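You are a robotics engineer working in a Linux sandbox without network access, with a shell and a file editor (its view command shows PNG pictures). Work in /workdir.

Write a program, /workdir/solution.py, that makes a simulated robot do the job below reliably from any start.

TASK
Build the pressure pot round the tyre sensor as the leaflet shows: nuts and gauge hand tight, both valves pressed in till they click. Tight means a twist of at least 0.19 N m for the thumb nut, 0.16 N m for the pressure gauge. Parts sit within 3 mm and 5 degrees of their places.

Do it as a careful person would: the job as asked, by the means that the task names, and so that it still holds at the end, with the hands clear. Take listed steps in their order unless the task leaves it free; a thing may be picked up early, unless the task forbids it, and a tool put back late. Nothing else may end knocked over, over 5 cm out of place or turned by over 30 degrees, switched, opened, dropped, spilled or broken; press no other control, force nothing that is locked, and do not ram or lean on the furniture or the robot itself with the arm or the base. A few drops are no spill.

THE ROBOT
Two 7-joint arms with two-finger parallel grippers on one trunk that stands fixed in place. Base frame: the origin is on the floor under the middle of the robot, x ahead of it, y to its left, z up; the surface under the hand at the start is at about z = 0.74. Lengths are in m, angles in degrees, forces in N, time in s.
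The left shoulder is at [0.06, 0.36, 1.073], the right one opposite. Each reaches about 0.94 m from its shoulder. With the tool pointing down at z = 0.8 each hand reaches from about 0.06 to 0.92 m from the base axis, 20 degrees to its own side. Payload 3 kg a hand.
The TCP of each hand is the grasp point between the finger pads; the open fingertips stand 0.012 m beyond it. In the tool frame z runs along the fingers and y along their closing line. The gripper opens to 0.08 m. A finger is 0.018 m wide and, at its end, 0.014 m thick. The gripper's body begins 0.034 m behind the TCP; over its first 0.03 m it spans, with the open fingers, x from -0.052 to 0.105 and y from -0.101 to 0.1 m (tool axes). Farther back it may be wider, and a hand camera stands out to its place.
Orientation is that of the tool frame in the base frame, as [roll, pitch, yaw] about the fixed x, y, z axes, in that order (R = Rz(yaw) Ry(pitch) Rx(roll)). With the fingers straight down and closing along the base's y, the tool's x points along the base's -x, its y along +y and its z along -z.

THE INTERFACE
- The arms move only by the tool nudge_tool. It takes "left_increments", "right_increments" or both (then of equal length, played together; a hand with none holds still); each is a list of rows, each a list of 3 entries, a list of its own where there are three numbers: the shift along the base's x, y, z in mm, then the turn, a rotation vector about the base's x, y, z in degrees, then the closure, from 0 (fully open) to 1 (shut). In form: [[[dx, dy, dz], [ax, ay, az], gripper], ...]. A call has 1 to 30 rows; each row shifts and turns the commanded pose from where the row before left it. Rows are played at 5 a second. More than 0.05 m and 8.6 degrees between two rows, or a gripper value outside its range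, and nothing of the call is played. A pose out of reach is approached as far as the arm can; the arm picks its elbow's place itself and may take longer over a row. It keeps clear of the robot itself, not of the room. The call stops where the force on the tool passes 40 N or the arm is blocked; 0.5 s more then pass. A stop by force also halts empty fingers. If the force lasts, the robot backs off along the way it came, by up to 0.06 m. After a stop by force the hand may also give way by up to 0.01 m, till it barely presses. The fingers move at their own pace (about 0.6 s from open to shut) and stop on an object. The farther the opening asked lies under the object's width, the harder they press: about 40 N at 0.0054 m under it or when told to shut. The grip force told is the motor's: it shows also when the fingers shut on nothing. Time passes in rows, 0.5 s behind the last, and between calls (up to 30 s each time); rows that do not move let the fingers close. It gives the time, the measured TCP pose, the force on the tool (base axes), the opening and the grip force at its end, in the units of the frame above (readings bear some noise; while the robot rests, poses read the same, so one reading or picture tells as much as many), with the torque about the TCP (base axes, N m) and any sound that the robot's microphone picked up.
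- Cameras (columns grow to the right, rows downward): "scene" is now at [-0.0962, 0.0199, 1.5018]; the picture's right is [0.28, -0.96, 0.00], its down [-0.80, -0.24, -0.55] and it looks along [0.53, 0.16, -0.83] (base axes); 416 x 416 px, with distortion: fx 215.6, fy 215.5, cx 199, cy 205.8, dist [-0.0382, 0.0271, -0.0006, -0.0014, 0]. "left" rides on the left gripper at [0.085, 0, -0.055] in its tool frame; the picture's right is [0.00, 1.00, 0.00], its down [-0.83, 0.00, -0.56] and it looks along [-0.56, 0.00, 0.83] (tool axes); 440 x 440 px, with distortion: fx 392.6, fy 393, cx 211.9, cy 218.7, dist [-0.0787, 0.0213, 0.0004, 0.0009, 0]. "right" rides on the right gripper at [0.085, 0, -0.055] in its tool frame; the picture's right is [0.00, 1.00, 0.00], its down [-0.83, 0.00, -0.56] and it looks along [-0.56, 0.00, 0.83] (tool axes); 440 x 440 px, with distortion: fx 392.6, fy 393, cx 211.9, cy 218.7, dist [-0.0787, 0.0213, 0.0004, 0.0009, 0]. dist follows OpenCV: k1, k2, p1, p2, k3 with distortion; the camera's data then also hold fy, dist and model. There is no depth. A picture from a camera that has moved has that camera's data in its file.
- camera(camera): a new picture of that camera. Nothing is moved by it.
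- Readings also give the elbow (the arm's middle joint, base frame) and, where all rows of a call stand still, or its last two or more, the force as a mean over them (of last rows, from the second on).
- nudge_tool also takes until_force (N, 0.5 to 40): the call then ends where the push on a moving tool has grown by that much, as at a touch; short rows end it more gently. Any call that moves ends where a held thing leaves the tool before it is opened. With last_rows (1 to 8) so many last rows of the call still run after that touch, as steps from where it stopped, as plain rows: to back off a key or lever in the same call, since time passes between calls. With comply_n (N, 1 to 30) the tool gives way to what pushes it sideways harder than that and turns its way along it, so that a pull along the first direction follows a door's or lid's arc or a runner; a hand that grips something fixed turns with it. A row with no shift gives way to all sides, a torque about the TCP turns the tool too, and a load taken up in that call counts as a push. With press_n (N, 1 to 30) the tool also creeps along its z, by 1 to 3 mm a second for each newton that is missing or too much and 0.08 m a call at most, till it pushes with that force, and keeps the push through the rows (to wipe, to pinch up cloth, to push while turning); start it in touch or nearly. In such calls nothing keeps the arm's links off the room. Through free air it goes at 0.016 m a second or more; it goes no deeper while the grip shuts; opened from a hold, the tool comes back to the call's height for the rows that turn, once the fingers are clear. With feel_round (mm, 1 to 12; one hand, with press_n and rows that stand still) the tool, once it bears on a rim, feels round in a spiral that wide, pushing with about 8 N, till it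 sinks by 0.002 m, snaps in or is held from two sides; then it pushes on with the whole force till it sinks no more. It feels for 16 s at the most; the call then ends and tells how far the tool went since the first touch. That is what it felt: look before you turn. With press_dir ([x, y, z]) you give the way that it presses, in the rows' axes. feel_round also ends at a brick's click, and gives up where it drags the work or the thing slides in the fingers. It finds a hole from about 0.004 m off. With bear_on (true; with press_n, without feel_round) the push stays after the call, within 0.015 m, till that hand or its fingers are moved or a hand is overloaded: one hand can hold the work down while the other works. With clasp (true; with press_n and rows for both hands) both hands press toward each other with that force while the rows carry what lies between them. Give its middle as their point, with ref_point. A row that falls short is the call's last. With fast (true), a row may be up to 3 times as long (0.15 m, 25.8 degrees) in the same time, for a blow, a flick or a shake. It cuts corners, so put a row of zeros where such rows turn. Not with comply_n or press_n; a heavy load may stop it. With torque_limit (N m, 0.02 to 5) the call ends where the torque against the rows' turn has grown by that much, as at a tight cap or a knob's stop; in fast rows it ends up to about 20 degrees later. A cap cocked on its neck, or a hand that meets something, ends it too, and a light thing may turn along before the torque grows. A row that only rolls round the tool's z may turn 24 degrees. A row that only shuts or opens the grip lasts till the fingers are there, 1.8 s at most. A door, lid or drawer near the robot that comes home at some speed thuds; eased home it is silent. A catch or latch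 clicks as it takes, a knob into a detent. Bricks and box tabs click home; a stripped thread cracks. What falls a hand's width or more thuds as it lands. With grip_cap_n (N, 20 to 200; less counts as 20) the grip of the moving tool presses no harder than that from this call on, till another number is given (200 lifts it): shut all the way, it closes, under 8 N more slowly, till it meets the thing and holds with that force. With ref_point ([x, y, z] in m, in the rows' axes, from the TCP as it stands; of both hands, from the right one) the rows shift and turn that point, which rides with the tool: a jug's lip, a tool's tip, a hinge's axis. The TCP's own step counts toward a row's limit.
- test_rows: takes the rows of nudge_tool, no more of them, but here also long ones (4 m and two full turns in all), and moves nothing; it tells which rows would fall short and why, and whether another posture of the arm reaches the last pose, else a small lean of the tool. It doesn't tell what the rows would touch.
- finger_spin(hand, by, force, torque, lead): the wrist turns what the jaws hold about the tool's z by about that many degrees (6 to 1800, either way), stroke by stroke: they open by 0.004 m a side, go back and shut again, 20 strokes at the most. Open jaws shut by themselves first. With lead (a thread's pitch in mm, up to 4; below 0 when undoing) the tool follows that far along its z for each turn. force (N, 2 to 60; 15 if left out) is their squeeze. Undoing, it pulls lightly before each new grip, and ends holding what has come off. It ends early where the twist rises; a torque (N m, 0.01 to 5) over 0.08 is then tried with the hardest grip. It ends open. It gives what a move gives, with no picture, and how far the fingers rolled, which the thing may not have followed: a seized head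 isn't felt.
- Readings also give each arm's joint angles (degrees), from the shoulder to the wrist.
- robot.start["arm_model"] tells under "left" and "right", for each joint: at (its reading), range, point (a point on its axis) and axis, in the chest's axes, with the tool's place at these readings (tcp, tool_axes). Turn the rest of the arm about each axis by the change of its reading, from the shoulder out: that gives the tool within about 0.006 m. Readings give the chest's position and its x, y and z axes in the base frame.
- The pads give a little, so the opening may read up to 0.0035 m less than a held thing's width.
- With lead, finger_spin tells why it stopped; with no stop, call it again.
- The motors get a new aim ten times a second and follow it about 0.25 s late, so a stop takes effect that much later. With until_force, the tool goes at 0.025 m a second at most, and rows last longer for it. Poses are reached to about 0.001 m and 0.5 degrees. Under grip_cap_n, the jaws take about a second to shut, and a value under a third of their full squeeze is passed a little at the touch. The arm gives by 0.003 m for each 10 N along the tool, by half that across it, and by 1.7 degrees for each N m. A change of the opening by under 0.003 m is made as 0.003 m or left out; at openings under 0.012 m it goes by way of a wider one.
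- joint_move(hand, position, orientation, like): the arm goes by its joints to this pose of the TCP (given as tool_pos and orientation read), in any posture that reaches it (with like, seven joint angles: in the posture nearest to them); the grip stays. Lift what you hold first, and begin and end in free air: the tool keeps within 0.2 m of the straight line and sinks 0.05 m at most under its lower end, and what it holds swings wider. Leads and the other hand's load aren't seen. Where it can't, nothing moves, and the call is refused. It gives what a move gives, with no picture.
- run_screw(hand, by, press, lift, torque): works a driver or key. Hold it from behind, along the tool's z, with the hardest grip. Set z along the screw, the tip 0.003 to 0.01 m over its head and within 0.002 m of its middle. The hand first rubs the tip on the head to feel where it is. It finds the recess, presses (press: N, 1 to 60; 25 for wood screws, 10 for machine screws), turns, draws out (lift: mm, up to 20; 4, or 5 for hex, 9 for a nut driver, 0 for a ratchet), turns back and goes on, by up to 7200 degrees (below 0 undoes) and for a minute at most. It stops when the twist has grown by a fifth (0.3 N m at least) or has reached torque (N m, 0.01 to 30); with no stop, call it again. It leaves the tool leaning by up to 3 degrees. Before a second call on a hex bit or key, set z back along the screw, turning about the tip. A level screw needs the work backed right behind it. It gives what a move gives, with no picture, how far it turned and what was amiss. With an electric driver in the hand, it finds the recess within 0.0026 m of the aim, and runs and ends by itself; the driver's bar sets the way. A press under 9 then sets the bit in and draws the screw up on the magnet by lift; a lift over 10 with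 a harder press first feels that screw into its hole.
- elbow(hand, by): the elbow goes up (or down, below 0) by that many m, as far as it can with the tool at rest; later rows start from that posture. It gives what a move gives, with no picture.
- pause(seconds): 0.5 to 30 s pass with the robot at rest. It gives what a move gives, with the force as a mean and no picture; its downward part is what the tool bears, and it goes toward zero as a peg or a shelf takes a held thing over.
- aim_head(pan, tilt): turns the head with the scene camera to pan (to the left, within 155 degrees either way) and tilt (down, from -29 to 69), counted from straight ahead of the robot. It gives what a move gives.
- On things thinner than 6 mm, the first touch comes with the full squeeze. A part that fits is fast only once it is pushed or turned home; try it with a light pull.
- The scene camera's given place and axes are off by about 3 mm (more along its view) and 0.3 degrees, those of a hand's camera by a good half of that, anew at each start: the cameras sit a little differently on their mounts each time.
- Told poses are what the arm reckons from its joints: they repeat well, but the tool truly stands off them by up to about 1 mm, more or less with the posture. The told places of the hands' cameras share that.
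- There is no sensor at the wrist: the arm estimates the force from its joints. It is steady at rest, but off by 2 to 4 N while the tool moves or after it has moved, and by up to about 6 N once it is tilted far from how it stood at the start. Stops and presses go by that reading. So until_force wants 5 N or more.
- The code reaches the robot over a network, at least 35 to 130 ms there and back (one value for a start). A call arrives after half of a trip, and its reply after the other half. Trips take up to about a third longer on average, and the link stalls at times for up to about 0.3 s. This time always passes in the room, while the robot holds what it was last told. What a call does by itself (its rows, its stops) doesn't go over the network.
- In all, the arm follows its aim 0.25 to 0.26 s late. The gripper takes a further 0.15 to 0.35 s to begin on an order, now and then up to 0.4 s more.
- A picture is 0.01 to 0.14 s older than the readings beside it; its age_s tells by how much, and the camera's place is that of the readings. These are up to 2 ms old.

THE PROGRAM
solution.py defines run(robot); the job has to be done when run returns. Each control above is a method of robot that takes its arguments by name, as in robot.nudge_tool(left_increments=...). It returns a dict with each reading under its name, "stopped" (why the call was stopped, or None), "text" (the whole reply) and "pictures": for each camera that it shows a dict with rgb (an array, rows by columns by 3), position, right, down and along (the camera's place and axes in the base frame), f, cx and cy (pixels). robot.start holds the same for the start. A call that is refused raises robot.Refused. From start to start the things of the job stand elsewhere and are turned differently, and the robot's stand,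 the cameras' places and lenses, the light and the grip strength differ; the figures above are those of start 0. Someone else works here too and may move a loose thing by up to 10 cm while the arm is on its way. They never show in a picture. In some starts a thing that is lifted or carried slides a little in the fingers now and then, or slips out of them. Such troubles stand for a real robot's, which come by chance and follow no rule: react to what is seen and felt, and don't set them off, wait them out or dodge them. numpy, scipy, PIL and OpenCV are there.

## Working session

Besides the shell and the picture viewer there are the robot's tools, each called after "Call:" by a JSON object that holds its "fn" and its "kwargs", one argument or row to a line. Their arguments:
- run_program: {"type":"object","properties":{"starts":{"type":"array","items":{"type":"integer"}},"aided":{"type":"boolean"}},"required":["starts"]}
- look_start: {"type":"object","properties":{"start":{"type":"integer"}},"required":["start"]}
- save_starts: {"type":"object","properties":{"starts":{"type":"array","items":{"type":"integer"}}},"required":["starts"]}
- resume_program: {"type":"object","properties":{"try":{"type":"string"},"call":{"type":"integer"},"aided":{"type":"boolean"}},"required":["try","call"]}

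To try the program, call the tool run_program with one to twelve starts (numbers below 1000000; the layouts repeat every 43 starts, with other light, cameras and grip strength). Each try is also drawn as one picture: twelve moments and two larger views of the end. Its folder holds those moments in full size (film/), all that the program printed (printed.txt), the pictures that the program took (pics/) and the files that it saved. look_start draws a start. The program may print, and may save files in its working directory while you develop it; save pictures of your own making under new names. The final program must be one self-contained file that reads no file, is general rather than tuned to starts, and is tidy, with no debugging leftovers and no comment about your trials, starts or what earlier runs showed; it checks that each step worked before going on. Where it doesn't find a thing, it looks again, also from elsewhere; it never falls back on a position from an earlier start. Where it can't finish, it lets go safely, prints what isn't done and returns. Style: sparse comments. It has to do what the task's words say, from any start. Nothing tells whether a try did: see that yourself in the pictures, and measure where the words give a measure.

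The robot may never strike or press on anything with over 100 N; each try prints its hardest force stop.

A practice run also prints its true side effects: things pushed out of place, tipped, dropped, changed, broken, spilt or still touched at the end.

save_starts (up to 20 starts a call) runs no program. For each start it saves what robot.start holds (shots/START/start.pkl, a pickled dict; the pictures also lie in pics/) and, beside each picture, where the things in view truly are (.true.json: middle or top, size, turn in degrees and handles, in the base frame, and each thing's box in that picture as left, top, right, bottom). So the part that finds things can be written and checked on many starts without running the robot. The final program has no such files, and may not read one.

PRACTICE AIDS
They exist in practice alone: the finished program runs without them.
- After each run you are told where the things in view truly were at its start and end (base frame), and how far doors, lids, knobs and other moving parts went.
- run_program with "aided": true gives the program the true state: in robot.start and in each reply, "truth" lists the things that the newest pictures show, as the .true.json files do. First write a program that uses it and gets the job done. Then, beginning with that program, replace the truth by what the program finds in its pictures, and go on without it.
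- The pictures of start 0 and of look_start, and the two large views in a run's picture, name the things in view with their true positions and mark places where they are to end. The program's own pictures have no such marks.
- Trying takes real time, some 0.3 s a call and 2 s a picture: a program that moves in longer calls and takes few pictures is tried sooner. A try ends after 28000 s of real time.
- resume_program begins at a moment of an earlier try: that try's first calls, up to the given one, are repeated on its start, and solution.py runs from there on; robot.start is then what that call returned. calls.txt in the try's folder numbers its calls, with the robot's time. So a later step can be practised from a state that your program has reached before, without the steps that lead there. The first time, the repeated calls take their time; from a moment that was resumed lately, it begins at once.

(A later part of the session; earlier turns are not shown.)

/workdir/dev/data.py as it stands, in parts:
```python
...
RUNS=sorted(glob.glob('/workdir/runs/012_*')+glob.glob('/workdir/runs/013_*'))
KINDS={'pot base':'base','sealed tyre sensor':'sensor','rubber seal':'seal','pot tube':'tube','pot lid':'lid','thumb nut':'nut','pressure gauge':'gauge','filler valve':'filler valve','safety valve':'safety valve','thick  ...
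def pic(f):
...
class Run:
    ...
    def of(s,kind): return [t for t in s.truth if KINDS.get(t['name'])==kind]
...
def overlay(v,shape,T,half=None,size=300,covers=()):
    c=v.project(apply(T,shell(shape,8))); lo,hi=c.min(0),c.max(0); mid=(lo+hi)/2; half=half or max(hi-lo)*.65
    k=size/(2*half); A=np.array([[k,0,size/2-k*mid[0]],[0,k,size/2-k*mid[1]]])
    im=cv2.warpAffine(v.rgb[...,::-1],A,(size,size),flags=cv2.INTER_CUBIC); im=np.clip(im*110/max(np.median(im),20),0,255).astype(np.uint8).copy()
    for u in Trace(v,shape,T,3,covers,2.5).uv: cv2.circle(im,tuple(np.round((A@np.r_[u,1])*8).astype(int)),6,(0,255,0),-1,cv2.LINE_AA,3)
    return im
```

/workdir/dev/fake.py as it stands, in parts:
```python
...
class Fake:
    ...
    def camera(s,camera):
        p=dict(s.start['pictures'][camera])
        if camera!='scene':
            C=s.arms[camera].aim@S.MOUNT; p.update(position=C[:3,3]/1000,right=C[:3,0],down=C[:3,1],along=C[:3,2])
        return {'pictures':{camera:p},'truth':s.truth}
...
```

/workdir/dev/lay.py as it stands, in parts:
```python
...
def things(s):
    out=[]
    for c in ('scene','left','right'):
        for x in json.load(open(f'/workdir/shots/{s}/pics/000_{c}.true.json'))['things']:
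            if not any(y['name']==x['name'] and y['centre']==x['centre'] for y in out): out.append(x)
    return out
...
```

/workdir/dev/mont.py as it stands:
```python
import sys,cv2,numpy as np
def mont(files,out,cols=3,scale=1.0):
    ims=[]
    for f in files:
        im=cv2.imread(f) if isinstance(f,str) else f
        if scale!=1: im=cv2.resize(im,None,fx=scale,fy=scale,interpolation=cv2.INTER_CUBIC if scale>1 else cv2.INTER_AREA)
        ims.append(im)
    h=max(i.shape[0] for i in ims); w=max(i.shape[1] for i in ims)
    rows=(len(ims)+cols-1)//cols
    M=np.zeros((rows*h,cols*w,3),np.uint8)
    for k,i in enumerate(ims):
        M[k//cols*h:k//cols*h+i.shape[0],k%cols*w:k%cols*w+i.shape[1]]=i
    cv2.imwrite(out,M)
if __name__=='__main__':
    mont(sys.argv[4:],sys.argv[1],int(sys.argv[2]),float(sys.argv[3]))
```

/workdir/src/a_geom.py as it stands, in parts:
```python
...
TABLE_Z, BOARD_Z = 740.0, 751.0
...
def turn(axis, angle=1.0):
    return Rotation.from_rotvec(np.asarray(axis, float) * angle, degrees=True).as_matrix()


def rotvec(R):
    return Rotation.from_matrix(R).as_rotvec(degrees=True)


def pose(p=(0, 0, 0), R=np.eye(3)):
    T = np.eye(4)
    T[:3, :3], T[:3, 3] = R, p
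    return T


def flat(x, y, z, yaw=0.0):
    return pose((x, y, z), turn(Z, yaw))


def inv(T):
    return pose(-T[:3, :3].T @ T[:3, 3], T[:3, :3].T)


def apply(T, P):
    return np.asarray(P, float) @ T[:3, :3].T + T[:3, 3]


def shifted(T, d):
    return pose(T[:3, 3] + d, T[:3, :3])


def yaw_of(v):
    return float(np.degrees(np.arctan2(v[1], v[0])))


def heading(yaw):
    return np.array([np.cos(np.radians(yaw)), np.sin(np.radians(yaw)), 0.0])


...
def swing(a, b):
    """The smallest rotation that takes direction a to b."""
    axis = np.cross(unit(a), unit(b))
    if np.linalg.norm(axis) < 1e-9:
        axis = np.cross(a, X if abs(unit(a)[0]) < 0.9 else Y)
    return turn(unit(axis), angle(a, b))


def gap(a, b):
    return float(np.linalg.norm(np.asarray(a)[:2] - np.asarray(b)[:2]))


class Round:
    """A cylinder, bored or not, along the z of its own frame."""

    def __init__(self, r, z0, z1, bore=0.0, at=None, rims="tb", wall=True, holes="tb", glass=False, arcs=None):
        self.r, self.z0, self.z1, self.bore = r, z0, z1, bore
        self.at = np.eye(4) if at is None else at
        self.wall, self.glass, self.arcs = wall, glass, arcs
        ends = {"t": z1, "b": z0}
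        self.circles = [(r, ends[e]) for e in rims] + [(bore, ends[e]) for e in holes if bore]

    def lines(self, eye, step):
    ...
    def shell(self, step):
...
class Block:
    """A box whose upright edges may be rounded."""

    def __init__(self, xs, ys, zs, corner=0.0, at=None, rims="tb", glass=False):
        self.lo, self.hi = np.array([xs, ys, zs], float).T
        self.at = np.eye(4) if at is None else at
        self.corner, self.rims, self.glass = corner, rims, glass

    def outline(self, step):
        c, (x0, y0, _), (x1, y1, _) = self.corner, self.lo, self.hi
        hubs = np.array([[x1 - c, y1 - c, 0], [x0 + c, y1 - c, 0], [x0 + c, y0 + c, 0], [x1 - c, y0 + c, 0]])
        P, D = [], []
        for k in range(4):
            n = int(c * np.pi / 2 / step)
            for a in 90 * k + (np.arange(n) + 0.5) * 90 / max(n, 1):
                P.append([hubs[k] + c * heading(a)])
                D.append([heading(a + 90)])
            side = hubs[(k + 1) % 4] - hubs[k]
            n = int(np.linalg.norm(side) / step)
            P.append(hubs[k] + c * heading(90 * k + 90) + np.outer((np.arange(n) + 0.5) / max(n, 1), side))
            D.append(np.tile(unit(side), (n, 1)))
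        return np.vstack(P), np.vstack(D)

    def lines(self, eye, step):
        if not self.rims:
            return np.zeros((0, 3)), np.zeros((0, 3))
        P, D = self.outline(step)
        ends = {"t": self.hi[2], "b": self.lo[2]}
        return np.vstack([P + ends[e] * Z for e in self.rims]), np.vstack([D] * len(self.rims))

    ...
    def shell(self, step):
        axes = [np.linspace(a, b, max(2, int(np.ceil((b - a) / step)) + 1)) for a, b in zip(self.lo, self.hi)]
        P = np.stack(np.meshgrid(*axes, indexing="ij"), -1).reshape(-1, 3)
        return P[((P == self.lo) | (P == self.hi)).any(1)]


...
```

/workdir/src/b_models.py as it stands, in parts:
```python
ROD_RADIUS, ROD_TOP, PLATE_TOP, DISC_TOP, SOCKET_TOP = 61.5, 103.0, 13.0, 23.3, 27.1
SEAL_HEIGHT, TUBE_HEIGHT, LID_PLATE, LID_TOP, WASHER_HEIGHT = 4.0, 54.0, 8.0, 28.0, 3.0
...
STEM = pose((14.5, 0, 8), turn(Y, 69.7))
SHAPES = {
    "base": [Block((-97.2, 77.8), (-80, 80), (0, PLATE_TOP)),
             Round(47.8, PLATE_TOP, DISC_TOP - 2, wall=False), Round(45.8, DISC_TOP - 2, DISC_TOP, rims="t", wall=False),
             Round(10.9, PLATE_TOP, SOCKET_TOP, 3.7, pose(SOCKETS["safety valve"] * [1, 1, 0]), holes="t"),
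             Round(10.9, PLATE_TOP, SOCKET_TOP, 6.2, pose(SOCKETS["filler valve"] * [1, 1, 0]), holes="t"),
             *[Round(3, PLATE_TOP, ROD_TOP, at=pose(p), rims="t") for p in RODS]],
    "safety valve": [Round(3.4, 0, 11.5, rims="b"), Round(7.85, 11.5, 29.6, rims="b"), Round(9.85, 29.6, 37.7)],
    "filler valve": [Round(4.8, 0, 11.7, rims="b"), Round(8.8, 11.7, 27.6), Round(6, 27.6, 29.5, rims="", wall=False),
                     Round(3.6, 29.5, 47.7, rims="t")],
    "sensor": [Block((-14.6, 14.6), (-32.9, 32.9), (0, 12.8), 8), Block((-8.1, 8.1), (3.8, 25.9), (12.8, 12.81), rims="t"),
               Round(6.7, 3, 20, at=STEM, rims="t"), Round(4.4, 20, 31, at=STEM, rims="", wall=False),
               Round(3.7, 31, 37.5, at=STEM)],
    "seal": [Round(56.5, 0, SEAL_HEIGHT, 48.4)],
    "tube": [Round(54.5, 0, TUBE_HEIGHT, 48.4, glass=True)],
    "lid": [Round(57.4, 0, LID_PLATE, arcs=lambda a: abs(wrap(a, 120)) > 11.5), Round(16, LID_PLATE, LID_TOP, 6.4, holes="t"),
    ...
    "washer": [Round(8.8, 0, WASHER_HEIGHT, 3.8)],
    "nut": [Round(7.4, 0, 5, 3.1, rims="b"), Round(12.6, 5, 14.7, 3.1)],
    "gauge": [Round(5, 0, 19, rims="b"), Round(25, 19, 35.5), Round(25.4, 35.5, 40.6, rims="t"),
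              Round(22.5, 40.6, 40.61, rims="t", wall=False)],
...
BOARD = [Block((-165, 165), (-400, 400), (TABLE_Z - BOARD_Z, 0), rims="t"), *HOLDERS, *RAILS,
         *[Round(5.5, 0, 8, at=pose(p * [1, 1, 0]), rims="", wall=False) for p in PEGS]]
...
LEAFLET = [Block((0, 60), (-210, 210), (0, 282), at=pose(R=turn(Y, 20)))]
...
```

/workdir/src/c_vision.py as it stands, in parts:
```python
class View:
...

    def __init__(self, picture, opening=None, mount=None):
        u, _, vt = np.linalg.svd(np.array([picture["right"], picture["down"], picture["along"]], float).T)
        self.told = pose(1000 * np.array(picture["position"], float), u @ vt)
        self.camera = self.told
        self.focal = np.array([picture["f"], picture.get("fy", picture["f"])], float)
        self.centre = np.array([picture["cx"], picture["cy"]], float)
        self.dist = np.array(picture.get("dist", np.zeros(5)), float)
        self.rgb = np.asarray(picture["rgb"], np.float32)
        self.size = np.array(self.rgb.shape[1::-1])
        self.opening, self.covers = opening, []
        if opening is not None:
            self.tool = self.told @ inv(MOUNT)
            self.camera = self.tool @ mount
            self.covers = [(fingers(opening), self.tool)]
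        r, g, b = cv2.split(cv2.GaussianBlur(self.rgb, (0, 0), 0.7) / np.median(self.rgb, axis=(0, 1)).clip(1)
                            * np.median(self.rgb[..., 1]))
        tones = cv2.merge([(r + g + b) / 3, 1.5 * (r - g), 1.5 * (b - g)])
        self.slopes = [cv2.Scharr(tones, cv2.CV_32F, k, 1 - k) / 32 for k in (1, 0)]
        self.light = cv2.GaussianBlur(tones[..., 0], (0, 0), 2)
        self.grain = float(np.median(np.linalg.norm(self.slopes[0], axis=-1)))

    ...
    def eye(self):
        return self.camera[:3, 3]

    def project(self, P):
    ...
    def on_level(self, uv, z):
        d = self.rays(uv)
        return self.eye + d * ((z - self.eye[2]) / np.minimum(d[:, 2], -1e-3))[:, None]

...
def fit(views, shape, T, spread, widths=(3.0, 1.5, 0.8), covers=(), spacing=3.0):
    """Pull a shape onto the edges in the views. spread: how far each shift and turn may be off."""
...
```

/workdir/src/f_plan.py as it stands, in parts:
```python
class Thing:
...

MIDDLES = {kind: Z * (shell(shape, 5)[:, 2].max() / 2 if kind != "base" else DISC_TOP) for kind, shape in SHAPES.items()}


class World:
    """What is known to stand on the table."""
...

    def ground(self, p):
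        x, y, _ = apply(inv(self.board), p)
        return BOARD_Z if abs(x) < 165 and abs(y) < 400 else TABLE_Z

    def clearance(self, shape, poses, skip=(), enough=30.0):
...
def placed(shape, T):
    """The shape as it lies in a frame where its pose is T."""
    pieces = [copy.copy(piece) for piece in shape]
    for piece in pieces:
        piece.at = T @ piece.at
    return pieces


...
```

```bash
cd /workdir; python3 - <<'E'
s=open('src/a_geom.py').read()
s=s.replace('''    def __init__(self, r, z0, z1, bore=0.0, at=None, rims="tb", wall=True, holes="tb", glass=False, arcs=None):
        self.r, self.z0, self.z1, self.bore = r, z0, z1, bore
        self.at = np.eye(4) if at is None else at
        self.wall, self.glass, self.arcs = wall, glass, arcs
        ends = {"t": z1, "b": z0}
        self.circles = [(r, ends[e]) for e in rims] + [(bore, ends[e]) for e in holes if bore]
''','''    def __init__(self, r, z0, z1, bore=0.0, at=None, rims="tb", wall=True, holes="tb", arcs=None, colour="grey"):
        self.r, self.z0, self.z1, self.bore = r, z0, z1, bore
        self.at = np.eye(4) if at is None else at
        self.wall, self.arcs, self.colour, self.glass = wall, arcs, colour, colour == "teal"
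        ends = {"t": z1, "b": z0}
        self.circles = [(r, ends[e]) for e in rims] + [(bore, ends[e]) for e in holes if bore]
        ring = np.array([heading(a) for a in range(0, 360, 15)])
        self.corners = np.vstack([r * ring + z * Z for z in (z0, z1)])
        self.mouths = [bore * ring + z * Z for z in (z0, z1) if bore]
''')
s=s.replace('''    def __init__(self, xs, ys, zs, corner=0.0, at=None, rims="tb", glass=False):
        self.lo, self.hi = np.array([xs, ys, zs], float).T
        self.at = np.eye(4) if at is None else at
        self.corner, self.rims, self.glass = corner, rims, glass
''','''    glass, mouths = False, ()

    def __init__(self, xs, ys, zs, corner=0.0, at=None, rims="tb", colour="grey"):
        self.lo, self.hi = np.array([xs, ys, zs], float).T
        self.at = np.eye(4) if at is None else at
        self.corner, self.rims, self.colour = corner, rims, colour
        ring = self.outline(corner / 2)[0] if corner else np.array([[x, y, 0] for x in xs for y in ys])
        self.corners = np.vstack([ring + z * Z for z in zs])
''')
s=s.replace('''            n = int(np.linalg.norm(side) / step)
            P.append(hubs[k]''','''            n = int(np.linalg.norm(side) / step)
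            P.append(hubs[k]''')
open('src/a_geom.py','w').write(s)
s=open('src/b_models.py').read()
s=s.replace('Block((-97.2, 77.8), (-80, 80), (0, PLATE_TOP))','Block((-97.2, 77.8), (-80, 80), (0, PLATE_TOP), colour="blue")')
s=s.replace('["safety valve"] * [1, 1, 0]), holes="t")','["safety valve"] * [1, 1, 0]), holes="t", colour="red")')
s=s.replace('["filler valve"] * [1, 1, 0]), holes="t")','["filler valve"] * [1, 1, 0]), holes="t", colour="brass")')
s=s.replace('''Round(7.85, 11.5, 29.6, rims="b"), Round(9.85, 29.6, 37.7)]''','''Round(7.85, 11.5, 29.6, rims="b", colour="red"),
                     Round(9.85, 29.6, 37.7, colour="red")]''')
s=s.replace('''[Round(4.8, 0, 11.7, rims="b"), Round(8.8, 11.7, 27.6), Round(6, 27.6, 29.5, rims="", wall=False),
                     Round(3.6, 29.5, 47.7, rims="t")]''','''[Round(4.8, 0, 11.7, rims="b", colour="brass"), Round(8.8, 11.7, 27.6, colour="brass"),
                     Round(6, 27.6, 29.5, rims="", wall=False, colour="brass"), Round(3.6, 29.5, 47.7, rims="t", colour="brass")]''')
s=s.replace('Round(3.7, 31, 37.5, at=STEM)','Round(3.7, 31, 37.5, at=STEM, colour="brass")')
s=s.replace('Round(56.5, 0, SEAL_HEIGHT, 48.4)','Round(56.5, 0, SEAL_HEIGHT, 48.4, colour="red")')
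s=s.replace('48.4, glass=True)','48.4, colour="teal")')
s=s.replace('Round(7.4, 0, 5, 3.1, rims="b")','Round(7.4, 0, 5, 3.1, rims="b", colour="brass")')
s=s.replace('Round(5, 0, 19, rims="b")','Round(5, 0, 19, rims="b", colour="brass")')
open('src/b_models.py','w').write(s)
E
cat > src/d_detect.py <<'E'
COLOURS = ("grey", "red", "brass", "blue", "teal")


def ramp(x, low, high):
    return np.clip((x - low) / (high - low), 0, 1)


def tints(view):
    """Red and blue against green at each pixel; shadows hardly change them."""
    logs = np.log(cv2.GaussianBlur(view.rgb, (0, 0), 0.9) + 2)
    return logs[..., [0, 2]] - logs[..., 1:2]


def board_tint(view, board):
    uv = np.mgrid[4:view.size[0]:6, 4:view.size[1]:6].reshape(2, -1).T
    uv = uv[(abs(apply(inv(board), view.on_level(uv, BOARD_Z))[:, :2]) < [150, 385]).all(1)]
    seen = tints(view)[uv[:, 1], uv[:, 0]]
    tint = np.median(seen[seen[:, 1] <= np.median(seen[:, 1])], 0)
    for _ in range(4):
        tint = np.median(seen[np.linalg.norm(seen - tint, axis=1) < 0.06], 0)
    return tint


def colours(view):
    """How far each pixel has each of the parts' colours."""
    if view.shades is None:
        r, b = np.moveaxis(tints(view) - view.tint, -1, 0)
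        red, blue = ramp(r + 0.3 * np.minimum(b, 0), 0.25, 0.5), ramp(b - r, 0.4, 0.5)
        teal = ramp(-r - 0.37 * b, 0.03, 0.07) * ramp(b, -0.1, -0.03) * (1 - ramp(b, 0.16, 0.24))
        brass = ramp(-b - 1.5 * np.maximum(r, 0), 0.05, 0.2)
        grey = ramp(b, 0.03, 0.13) * (1 - red) * (1 - blue) * (1 - teal)
        view.shades = np.stack([grey, red, brass, blue, teal], -1).astype(np.float32)
    return view.shades


def paint(view, bodies, size, origin=0.0, scale=1.0):
    """An image of the bodies that holds the number of each one's colour, counted from one."""
    image = np.zeros(size[::-1], np.uint8)

    def fill(canvas, P, value):
        hull = cv2.convexHull(((view.project(P) - origin) * scale * 16).clip(-1e6, 1e6).astype(np.int32))
        return cv2.fillConvexPoly(canvas, hull, value, cv2.LINE_8, 4)

    pieces = [(piece, T @ piece.at) for shape, T in bodies for piece in shape]
    for piece, at in sorted(pieces, key=lambda item: apply(item[1], item[0].corners)[:, 2].mean()):
        corners = apply(at, piece.corners)
        corners = corners[(corners - view.eye) @ view.camera[:3, 2] > 5]
        if len(corners) < 3:
            continue
        solid = fill(np.zeros_like(image), corners, 1)
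        if piece.mouths:
            near, far = (fill(np.zeros_like(image), apply(at, mouth), 1) for mouth in piece.mouths)
            solid &= ~(near & far)
        image[solid > 0] = COLOURS.index(piece.colour) + 1
    return image


def unexplained(view, bodies):
    """The pixels that neither the fingers nor these bodies take up."""
    taken = paint(view, [*view.covers, *bodies], tuple(view.size))
    return (cv2.dilate(taken, np.ones((5, 5), np.uint8)) == 0).astype(np.float32)


class Window:
    """The colours round a place in one view, for laying a shape's silhouette over them."""

    def __init__(self, view, kind, centre, free, slack=0.0):
        self.view, self.kind = view, kind
        density = view.focal[0] / np.linalg.norm(centre - view.eye)
        radius = 1.25 * RADII[kind] + 6
        self.scale = min(2.0, 50 / (radius * density))
        self.half, self.slack = int(radius * density * self.scale), int(slack * density * self.scale)
        self.rim = np.ones((2 * int(max(1, 2.5 * density * self.scale)) + 1,) * 2, np.uint8)
        self.middle = view.project(centre)
        reach = self.half + self.slack
        grid = (self.middle + np.moveaxis(np.mgrid[-reach:reach + 1, -reach:reach + 1][::-1], 0, -1) / self.scale).astype(np.float32)
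        self.free = cv2.remap(free, grid, None, cv2.INTER_LINEAR)
        own = sorted({COLOURS.index(piece.colour) for piece in SHAPES[kind]})
        self.shades = {k + 1: cv2.remap(colours(view)[..., k], grid, None, cv2.INTER_LINEAR) * self.free for k in own}
        self.stray = np.max(list(self.shades.values()), 0)

    def scores(self, T):
        """The overlap of silhouette and colours for each shift within the slack."""
        image = paint(self.view, [(SHAPES[self.kind], T)], (2 * self.half + 1,) * 2, self.middle - self.half / self.scale, self.scale)
        body = (image > 0).astype(np.float32)

        def total(picture, mask):
            return cv2.matchTemplate(picture, mask.astype(np.float32), cv2.TM_CCORR)

        right = sum(total(shade, image == k) for k, shade in self.shades.items())
        return right / (0.8 * total(self.free, body) + 0.2 * body.sum() + total(self.stray, cv2.dilate(body, self.rim) - body) + 1)

    def best(self, T):
        scores = self.scores(T)
        row, column = np.unravel_index(scores.argmax(), scores.shape)
        centre = apply(T, MIDDLES[self.kind])
        there = self.view.on_level(self.view.project(centre) + (np.array([column, row]) - self.slack) / self.scale, centre[2])[0]
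        return float(scores.max()), shifted(T, there - centre)


def directions(n):
    k = np.arange(n) + 0.5
    z = 1 - 2 * k / n
    return [np.sqrt(1 - h * h) * heading(137.508 * a) + h * Z for a, h in zip(k, z)]


MIDDLES = {kind: Z * (shell(shape, 5)[:, 2].max() / 2 if kind != "base" else DISC_TOP) for kind, shape in SHAPES.items()}
RADII = {kind: np.linalg.norm(shell(shape, 5) - MIDDLES[kind], axis=1).max() for kind, shape in SHAPES.items()}
TUMBLES = [np.eye(3), turn(X, 180)] + [swing(Z, d) for d in directions(170)]
ATTITUDES = {kind: [np.eye(3)] for kind in SHAPES} | {kind: TUMBLES for kind in ("safety valve", "filler valve", "nut")} | {
    kind: [turn(Z, a) for a in range(0, period, 6)] for kind, period in (("base", 360), ("sensor", 360), ("lid", 120))}
# How each kind shows from above: its main colour in a ring of these radii, this high over the board.
SIGNS = {"base": ("blue", 55, 78, 13), "seal": ("red", 48, 57, 10), "tube": ("teal", 48, 55, 54), "lid": ("grey", 0, 57, 14),
         "gauge": ("grey", 0, 25, 42), "sensor": ("grey", 0, 22, 10), "safety valve": ("red", 0, 11, 8),
         "filler valve": ("brass", 0, 11, 8), "nut": ("grey", 0, 12, 8), "washer": ("grey", 3, 9, 10)}
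LIFTS = {"seal": 8, "lid": 8, "washer": 8, "gauge": 3}


def resting(kind, R, place, world):
    """The pose of a thing that lies at this place in this attitude."""
    corners = (np.vstack([apply(piece.at, piece.corners) for piece in SHAPES[kind]]) - MIDDLES[kind]) @ R.T + [*place[:2], 0]
    height = (world.ground(corners) - corners[:, 2]).max() + LIFTS.get(kind, 0)
    return pose(np.array([*place[:2], height]) - R @ MIDDLES[kind], R)


def spots(kind, views, frees, world, count):
    """The likeliest places for a kind of thing on and round the board."""
    colour, inner, outer, level = SIGNS[kind]
    grid = apply(world.board, np.moveaxis(np.mgrid[-280:320:2.0, -600:600:2.0, level:level + 1], 0, -1)[:, :, 0])
    total, weight = np.zeros((2, *grid.shape[:2]), np.float32)
    for view, free in zip(views, frees):
        uv = view.project(grid).astype(np.float32)
        central = np.exp(-np.square((uv - view.centre) / view.focal).sum(-1) * 12)
        total += cv2.remap(colours(view)[..., COLOURS.index(colour)] * free, uv, None, cv2.INTER_LINEAR) * central
        weight += cv2.remap(np.ones_like(free), uv, None, cv2.INTER_LINEAR) * central
    reach = int(0.65 * outer + 3)
    r = 2 * np.hypot(*np.mgrid[-reach:reach + 1, -reach:reach + 1])
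    ring, beyond = (r >= inner) & (r <= outer), (r > 1.1 * outer + 2) & (r <= 2 * reach)
    vote = cv2.filter2D(total / (weight + 1e-4), -1, ring / ring.sum() - 0.7 * beyond / beyond.sum())
    peaks = np.argwhere((vote == ndimage.maximum_filter(vote, int(outer) + 3)) & (vote > 0.12))
    return [grid[i, j] for i, j in sorted(peaks, key=lambda peak: -vote[tuple(peak)])[:count]]


def guesses(kind, view, free, place, world, slack, count=1):
    """The best unlike poses of a thing near this place, with their overlap."""
    window = Window(view, kind, apply(resting(kind, np.eye(3), place, world), MIDDLES[kind]), free, slack)
    ranked = sorted((window.best(resting(kind, R, place, world)) for R in ATTITUDES[kind]), key=lambda guess: -guess[0])
    chosen = []
    for score, T in ranked:
        if len(chosen) < count and all(np.linalg.norm(rotvec(T[:3, :3] @ U[:3, :3].T)) > 25 for _, U in chosen):
            chosen.append((score, T))
    return chosen


def overlap(kind, T, views, frees):
    return float(np.mean([Window(v, kind, apply(T, MIDDLES[kind]), free).scores(T).max() for v, free in zip(views, frees)]))


def search(kind, views, world, skip=(), count=1):
    """Poses of things of a kind that the views show and that are not accounted for yet."""
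    frees = [unexplained(view, world.showing(skip)) for view in views]
    found = []
    for place in spots(kind, views, frees, world, 2 * count + 3):
        k = min(range(len(views)), key=lambda k: np.linalg.norm(views[k].project(place) - views[k].size * [0.5, 0.42]))
        found += guesses(kind, views[k], frees[k], place, world, 8 + 0.3 * RADII[kind])
    chosen = []
    for score, T in sorted(found, key=lambda guess: -guess[0])[:count + 2]:
        if len(chosen) < count and all(gap(T[:3, 3], U[:3, 3]) > RADII[kind] for _, U in chosen):
            chosen.append((score, T))
    return chosen


def find_sheet(view, contrast, size, frame, ranges):
    """The place and yaw at which a rectangle stands out best from its surroundings."""
    def band(inset):
        return apply(frame, Block(*[(-s / 2 + inset, s / 2 - inset) for s in size], (0, 0)).outline(25)[0])

    def score(places):
        poses = np.array([flat(x, y, 0, yaw) for x, y, yaw in places])
        values = []
        for inset in (step + 2, -step - 2):
            uv = view.project(band(inset) @ poses[:, :3, :3].transpose(0, 2, 1) + poses[:, None, :3, 3])
            values.append(ndimage.map_coordinates(contrast, [uv[..., 1], uv[..., 0]], order=1, mode="nearest"))
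        return np.tanh((values[0] - values[1]) / 0.1).mean(1)

    for step in (14, 5, 2):
        places = np.stack(np.meshgrid(*[np.arange(a, b + 0.01, step / k) for (a, b), k in zip(ranges, (1, 1, 5))]), -1).reshape(-1, 3)
        scores = score(places)
        best = places[scores.argmax()]
        ranges = [(c - 1.5 * step / k, c + 1.5 * step / k) for c, k in zip(best, (1, 1, 5))]
    return flat(best[0], best[1], 0, best[2]), float(scores.max())


def find_furniture(view):
    """The board and the leaflet in the head's picture, each with how well it shows."""
    r, b = np.moveaxis(tints(view), -1, 0)
    board, board_score = find_sheet(view, b - r, (330, 800), pose(BOARD_Z * Z), [(350, 850), (-250, 400), (-14, 14)])
    face = pose(TABLE_Z * Z, turn(Y, -70)) @ pose((141, 0, 0))
    x, y, _ = board[:3, 3]
    leaflet, leaflet_score = find_sheet(view, b - r + 0.3 * np.log(view.light + 2), (282, 420), face,
                                        [(x + 150, x + 380), (y - 200, y + 200), (-17, 17)])
    return shifted(board, BOARD_Z * Z), board_score, shifted(leaflet, TABLE_Z * Z), leaflet_score
E
python3 - <<'E'
s=open('/workdir/src/c_vision.py').read()
s=s.replace("def __init__(self, picture, opening=None, mount=None):","def __init__(self, picture, opening=None, mount=None, tint=None):")
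s=s.replace("        self.opening, self.covers = opening, []\n","        self.opening, self.covers, self.tint, self.shades = opening, [], tint, None\n")
open('/workdir/src/c_vision.py','w').write(s)
s=open('/workdir/src/f_plan.py').read()
s=s.replace('''MIDDLES = {kind: Z * (shell(shape, 5)[:, 2].max() / 2 if kind != "base" else DISC_TOP) for kind, shape in SHAPES.items()}


''','')
s=s.replace('''    def ground(self, p):
        x, y, _ = apply(inv(self.board), p)
        return BOARD_Z if abs(x) < 165 and abs(y) < 400 else TABLE_Z
''','''    def showing(self, skip=()):
        """The bodies whose colours could be taken for a part's."""
        return [(LEAFLET, self.leaflet)] + [thing.body for thing in self.things if thing not in skip]

    def ground(self, P):
        return np.where((abs(apply(inv(self.board), P)[..., :2]) < [165, 400]).all(-1), BOARD_Z, TABLE_Z)
''')
open('/workdir/src/f_plan.py','w').write(s)
E
cd dev; cat > t1.py <<'E'
from data import *
import time
ims=[]
for r in RUNS:
    R=Run(r); t=time.time(); B,bs,L,ls=find_furniture(R.scene); d=inv(R.board)@B; l=inv(R.board)@L
    lt=[t for t in R.truth if 'leaflet' in t['name']]
    print(R.start,np.round(d[:2,3],1),round(yaw_of(d[:3,0]),1),round(bs,2),'leaflet',np.round(l[:2,3]),round(yaw_of(L[:3,0]),1),round(ls,2),[(np.round(apply(inv(L),np.array(t['centre'])*1000)),t['yaw']+90) for t in lt],round(time.time()-t,1))
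    ims.append(overlay(R.scene,placed(BOARD[:1],B)+placed(LEAFLET,L),np.eye(4),size=350))
mont(ims,'../v/m1.png',4)
E
python3 t1.py
```

```text
Traceback (most recent call last):
  File "/workdir/dev/t1.py", line 5, in <module>
    R=Run(r); t=time.time(); B,bs,L,ls=find_furniture(R.scene); d=inv(R.board)@B; l=inv(R.board)@L
                                       ~~~~~~~~~~~~~~^^^^^^^^^
  File "/workdir/src/d_detect.py", line 197, in find_furniture
    board, board_score = find_sheet(view, b - r, (330, 800), pose(BOARD_Z * Z), [(350, 850), (-250, 400), (-14, 14)])
                         ~~~~~~~~~~^^^^^^^^^^^^^^^^^^^^^^^^^^^^^^^^^^^^^^^^^^^^^^^^^^^^^^^^^^^^^^^^^^^^^^^^^^^^^^^^^^
  File "/workdir/src/d_detect.py", line 188, in find_sheet
    scores = score(places)
  File "/workdir/src/d_detect.py", line 184, in score
    return np.tanh((values[0] - values[1]) / 0.1).mean(1)
                    ~~~~~~~~~~^~~~~~~~~~~
ValueError: operands could not be broadcast together with shapes (18612,82) (18612,94) 
```

View /workdir/v/m1.png

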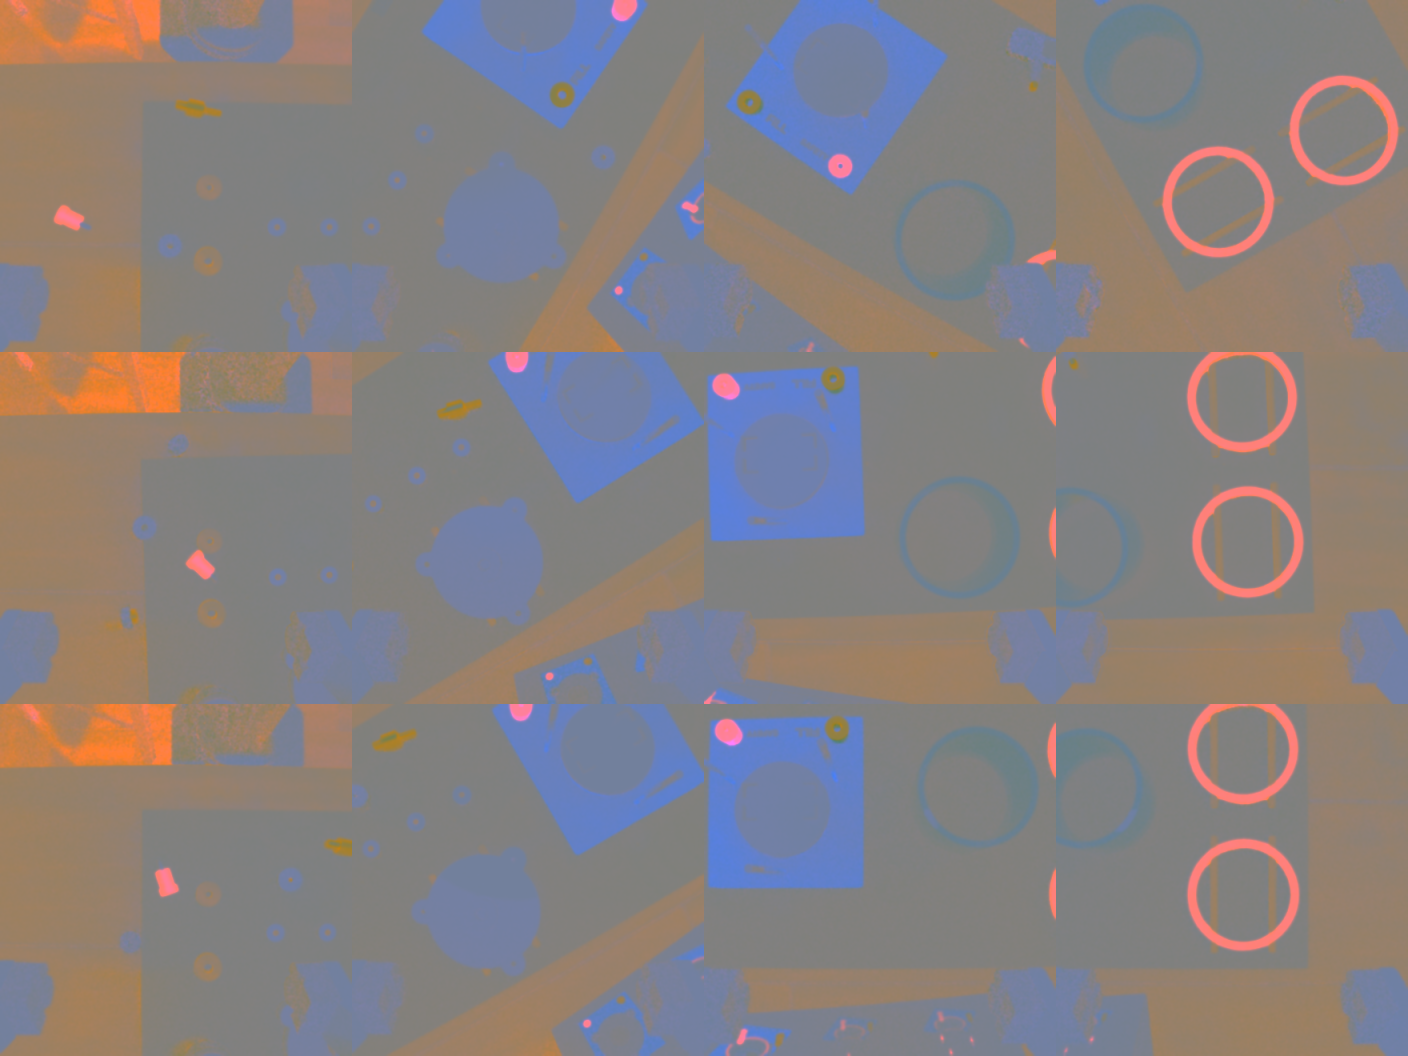

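```bash
cd /workdir; python3 - <<'E'
s=open('src/d_detect.py').read()
s=s.replace('''    def band(inset):
        return apply(frame, Block(*[(-s / 2 + inset, s / 2 - inset) for s in size], (0, 0)).outline(25)[0])

''','''    edge, along = Block(*[(-s / 2, s / 2) for s in size], (0, 0)).outline(25)

''')
s=s.replace("uv = view.project(band(inset) @ poses[:, :3, :3].transpose(0, 2, 1) + poses[:, None, :3, 3])","band = apply(frame, edge + inset * np.cross(Z, along))\n            uv = view.project(band @ poses[:, :3, :3].transpose(0, 2, 1) + poses[:, None, :3, 3])")
open('src/d_detect.py','w').write(s)
E
cd dev; python3 t1.py
```

```text
3 [3.5 4.5] -0.5 0.7 leaflet [238. -21.] -6.5 0.66 [] 0.8
38 [ 5.5 10.5] -0.1 0.62 leaflet [244.  29.] -3.5 0.65 [] 0.6
48 [3.5 1.5] -0.5 0.68 leaflet [235.  49.] -4.9 0.67 [(array([ 87.,   0., 133.]), -5.0)] 0.6
50 [12.5 -0.7] 0.3 0.7 leaflet [232.  16.] 6.3 0.72 [] 0.6
53 [ 9.5 11.5] 0.5 0.62 leaflet [245. -30.] -0.1 0.67 [] 0.6
54 [2.6 3.4] -0.1 0.77 leaflet [245. -34.] -6.3 0.67 [] 0.6
56 [4.5 5.5] -0.1 0.67 leaflet [229.  26.] -0.7 0.66 [] 0.6
59 [4.5 3.5] 0.9 0.77 leaflet [239. -29.] -0.3 0.71 [] 0.6
61 [-3.4  6.6] -0.7 0.66 leaflet [214. -28.] -1.7 0.7 [] 0.6
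65 [-0.5  3.5] -0.1 0.73 leaflet [220.  13.] 7.7 0.66 [(array([ 89.,  -1., 133.]), 5.0)] 0.6
76 [10.5 13.5] -0.5 0.67 leaflet [214.  -5.] 0.1 0.69 [(array([ 81.,  -6., 133.]), 1.0)] 0.6
80 [10.5  3.5] -0.1 0.64 leaflet [233.   2.] 5.5 0.67 [(array([ 79.,  -1., 133.]), 4.0)] 0.6
83 [3.5 4.5] -0.1 0.73 leaflet [238.  -5.] 0.9 0.68 [(array([ 86.,   1., 133.]), 1.0)] 0.6
84 [-0.5  3.5] -0.1 0.6 leaflet [212.  22.] -0.9 0.66 [] 0.6
```

```bash
cd /workdir/dev; cat > t2.py <<'E'
from data import *
import time
ORDER=[('base',1),('seal',2),('tube',1),('lid',1),('gauge',1),('sensor',1),('safety valve',1),('filler valve',1),('nut',3),('washer',3)]
def prepare(R):
    B,bs,L,ls=find_furniture(R.scene); S=[v for v in R.views if v.tag=='survey']
    for h in('left','right'):
        tint=board_tint([v for v in S if v.hand==h][0],B)
        for v in R.views:
            if v.hand==h: v.tint=tint
    B2,sup=fit(S,BOARD[:1],B,[15,15,0,0,0,2],(10,6,3,1.5),spacing=6)
    w=World(); w.board=B2; w.leaflet=B2@inv(B)@L; return w,S,sup
if __name__=='__main__':
  for r in RUNS:
    R=Run(r); t0=time.time(); w,S,sup=prepare(R); d=inv(R.board)@w.board
    print(R.start,'board',np.round(d[:2,3],1),round(yaw_of(d[:3,0]),1),round(sup,2),end=' | ')
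    for kind,n in ORDER:
        F=search(kind,S,w,count=n+1); o=[]
        for k,(s,T) in enumerate(F):
            th=Thing(kind,T); c=th.centre if kind!='base' else apply(T,[-10,0,0])
            e=min([gap(c,np.array(t['centre'])*1000) for t in R.of(kind)],default=-1)
            if k<n: w.things.append(th); o.append(f'{s:.2f}/{e:.0f}')
            else: o.append(f'({s:.2f})')
        print(kind[:4],*o,end='; ')
    print(round(time.time()-t0,1))
E
python3 t2.py
```

```text
3 board [ 0.2 -0.3] -0.7 0.32 | base 0.86/1; seal 0.83/1 0.82/1 (0.25); tube 0.74/1; lid 0.96/8 (0.54); gaug 0.95/1 (0.83); sens 0.82/179 (0.81); safe 0.84/1 (0.64); fill 0.82/9 (0.41); nut 0.88/1 0.86/1 0.82/195 (0.80); wash 0.84/0 0.81/1 0.80/1 (0.60); 21.3
38 board [ 2.8 -1.9] 0.5 0.17 | base 0.86/2; seal 0.84/1 0.84/2 (0.20); tube 0.72/2; lid 0.94/9 (0.72); gaug 0.96/1 (0.77); sens 0.82/251 (0.81); safe 0.85/2 (0.50); fill 0.87/1 (0.35); nut 0.83/2 0.83/1 0.82/325 (0.81); wash 0.85/1 0.84/2 0.83/1 (0.62); 19.9
48 board [ 0.  -1.6] -0.3 0.28 | base 0.83/3; seal 0.82/1 0.82/2 (0.44); tube 0.69/1; lid 0.96/8 (0.26); gaug 0.95/1 (0.77); sens 0.79/197 (0.79); safe 0.81/2 (0.73); fill 0.79/6 (0.38); nut 0.88/1 0.87/2 0.81/176 (0.79); wash 0.78/0 0.72/1 0.68/1 (0.60); 19.5
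50 board [13.8 -1.2] -1.1 0.37 | base 0.77/0; seal 0.83/0 0.82/1 (0.20); tube 0.71/1; lid 0.96/10 (0.75); gaug 0.91/1 (0.84); sens 0.86/293 (0.83); safe 0.83/1 (0.49); fill 0.75/1 (0.18); nut 0.86/2 0.83/1 0.82/2 (0.80); wash 0.84/1 0.81/1 0.80/1 (0.63); 14.2
53 board [-0.1 -2.4] 0.2 0.33 | base 0.82/2; seal 0.85/2 0.83/3 (0.51); tube 0.83/2; lid 0.96/10 (0.53); gaug 0.95/1 (0.75); sens 0.83/19 (0.78); safe 0.82/10 (0.72); fill 0.87/1 (0.18); nut 0.88/1 0.87/2 0.80/96 (0.79); wash 0.84/1 0.80/0 0.78/0 (0.59); 17.4
54 board [ 0.3 -1. ] -0.2 0.3 | base 0.85/1; seal 0.84/1 0.84/1 (0.20); tube 0.71/1; lid 0.95/8 (0.42); gaug 0.96/1 (0.78); sens 0.79/123 (0.79); safe 0.79/1 (0.50); fill 0.81/1 (0.60); nut 0.86/1 0.77/478 0.76/586 (0.76); wash 0.85/1 0.85/1 0.82/1 (0.61); 18.1
56 board [0.6 0.2] -0.2 0.23 | base 0.86/2; seal 0.85/1 0.84/1 (0.23); tube 0.78/1; lid 0.96/8 (0.46); gaug 0.96/1 (0.82); sens 0.83/146 (0.80); safe 0.82/1 (0.59); fill 0.82/1 (0.38); nut 0.81/1 0.79/167 0.78/448 (0.78); wash 0.84/0 0.83/0 0.79/1 (0.59); 18.3
59 board [ 1.1 -1.3] 0.3 0.44 | base 0.86/3; seal 0.83/1 0.82/1 (0.33); tube 0.78/0; lid 0.97/7 (0.46); gaug 0.96/2 (0.87); sens 0.83/146 (0.82); safe 0.83/1 (0.79); fill 0.88/2 (0.39); nut 0.82/1 0.79/141 0.78/97 (0.78); wash 0.85/2 0.85/2 0.85/2 (0.64); 17.0
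61 board [-1.  -1.3] -0.3 0.3 | base 0.71/3; seal 0.83/1 0.81/1 (0.20); tube 0.53/1; lid 0.96/8 (0.68); gaug 0.95/0 (0.82); sens 0.84/259 (0.81); safe 0.74/1 (0.55); fill 0.81/0 (0.19); nut 0.83/1 0.81/0 0.79/223 (0.79); wash 0.86/0 0.84/1 0.80/1 (0.62); 18.1
65 board [-0.3 -1.1] -0.1 0.26 | base 0.86/1; seal 0.84/1 0.82/1 (0.20); tube 0.78/1; lid 0.95/9 (0.37); gaug 0.95/1 (0.80); sens 0.78/172 (0.77); safe 0.80/2 (0.62); fill 0.85/1 (0.50); nut 0.86/1 0.85/1 0.75/148 (0.75); wash 0.84/1 0.79/1 0.79/1 (0.64); 18.4
76 board [-0.8 -1.3] -0.2 0.31 | base 0.82/2; seal 0.86/1 0.83/1 (0.38); tube 0.76/1; lid 0.95/9 (0.42); gaug 0.96/1 (0.87); sens 0.82/84 (0.80); safe 0.86/2 (0.72); fill 0.81/1 (0.31); nut 0.87/1 0.83/3 0.81/2 (0.78); wash 0.86/2 0.84/2 0.77/1 (0.60); 18.6
80 board [-0.5  0.3] -0.1 0.28 | base 0.75/2; seal 0.82/1 0.82/1 (0.33); tube 0.73/1; lid 0.96/7 (0.35); gaug 0.93/0 (0.81); sens 0.78/98 (0.77); safe 0.80/0 (0.68); fill 0.73/2 (0.33); nut 0.85/1 0.85/203 0.80/1 (0.79); wash 0.84/-1 0.82/-1 0.80/-1 (0.60); 18.5
83 board [-0.7  0.1] 0.4 0.37 | base 0.82/4; seal 0.84/2 0.83/2 (0.32); tube 0.67/2; lid 0.96/9 (0.33); gaug 0.95/1 (0.81); sens 0.81/117 (0.77); safe 0.84/3 (0.49); fill 0.81/3 (0.51); nut 0.88/1 0.87/2 0.86/376 (0.78); wash 0.77/-1 0.77/-1 0.72/-1 (0.60); 18.2
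84 board [-0.4 -0.6] 0.0 0.32 | base 0.86/2; seal 0.85/1 0.84/1 (0.21); tube 0.82/2; lid 0.96/8 (0.63); gaug 0.92/1 (0.79); sens 0.81/200 (0.80); safe 0.81/1 (0.59); fill 0.84/1 (0.20); nut 0.87/1 0.87/1 0.86/1 (0.80); wash 0.83/1 0.77/1 0.75/1 (0.61); 16.7
```

```bash
cd /workdir/dev; cat > t3.py <<'E'
from t2 import *
def mosaic(S,B,level,xs=(-240,240),ys=(-480,480),k=1.5):
    grid=apply(B,np.moveaxis(np.mgrid[xs[1]:xs[0]:-1/k,ys[1]:ys[0]:-1/k,level:level+1],0,-1)[:,:,0])
    best=np.zeros(grid.shape[:2]); out=np.zeros((*grid.shape[:2],3),np.uint8)
    for v in S:
        uv=v.project(grid).astype(np.float32); c=np.exp(-np.square((uv-[220,190])/v.focal).sum(-1)*12)*cv2.remap(unexplained(v,[]),uv,None,cv2.INTER_NEAREST)
        im=cv2.remap(bgr(v,130/np.median(v.rgb)),uv,None,cv2.INTER_CUBIC); m=c>best; out[m]=im[m]; best[m]=c[m]
    return out,lambda P:np.c_[(ys[1]-P[:,1])*k,(xs[1]-P[:,0])*k]
if __name__=='__main__':
    R=Run(RUNS[6]); w,S,sup=prepare(R)
    im,f=mosaic(S,R.board,4)
    for p in BOARD:
        P=apply(p.at,p.lines(np.array([0,0,1e4]),4)[0])
        for u in f(P): cv2.circle(im,tuple(np.round(u*8).astype(int)),5,(0,255,0),-1,cv2.LINE_AA,3)
    cv2.imwrite('../v/m1.png',im)
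E
python3 t3.py && echo ok
```

```text
ok
```

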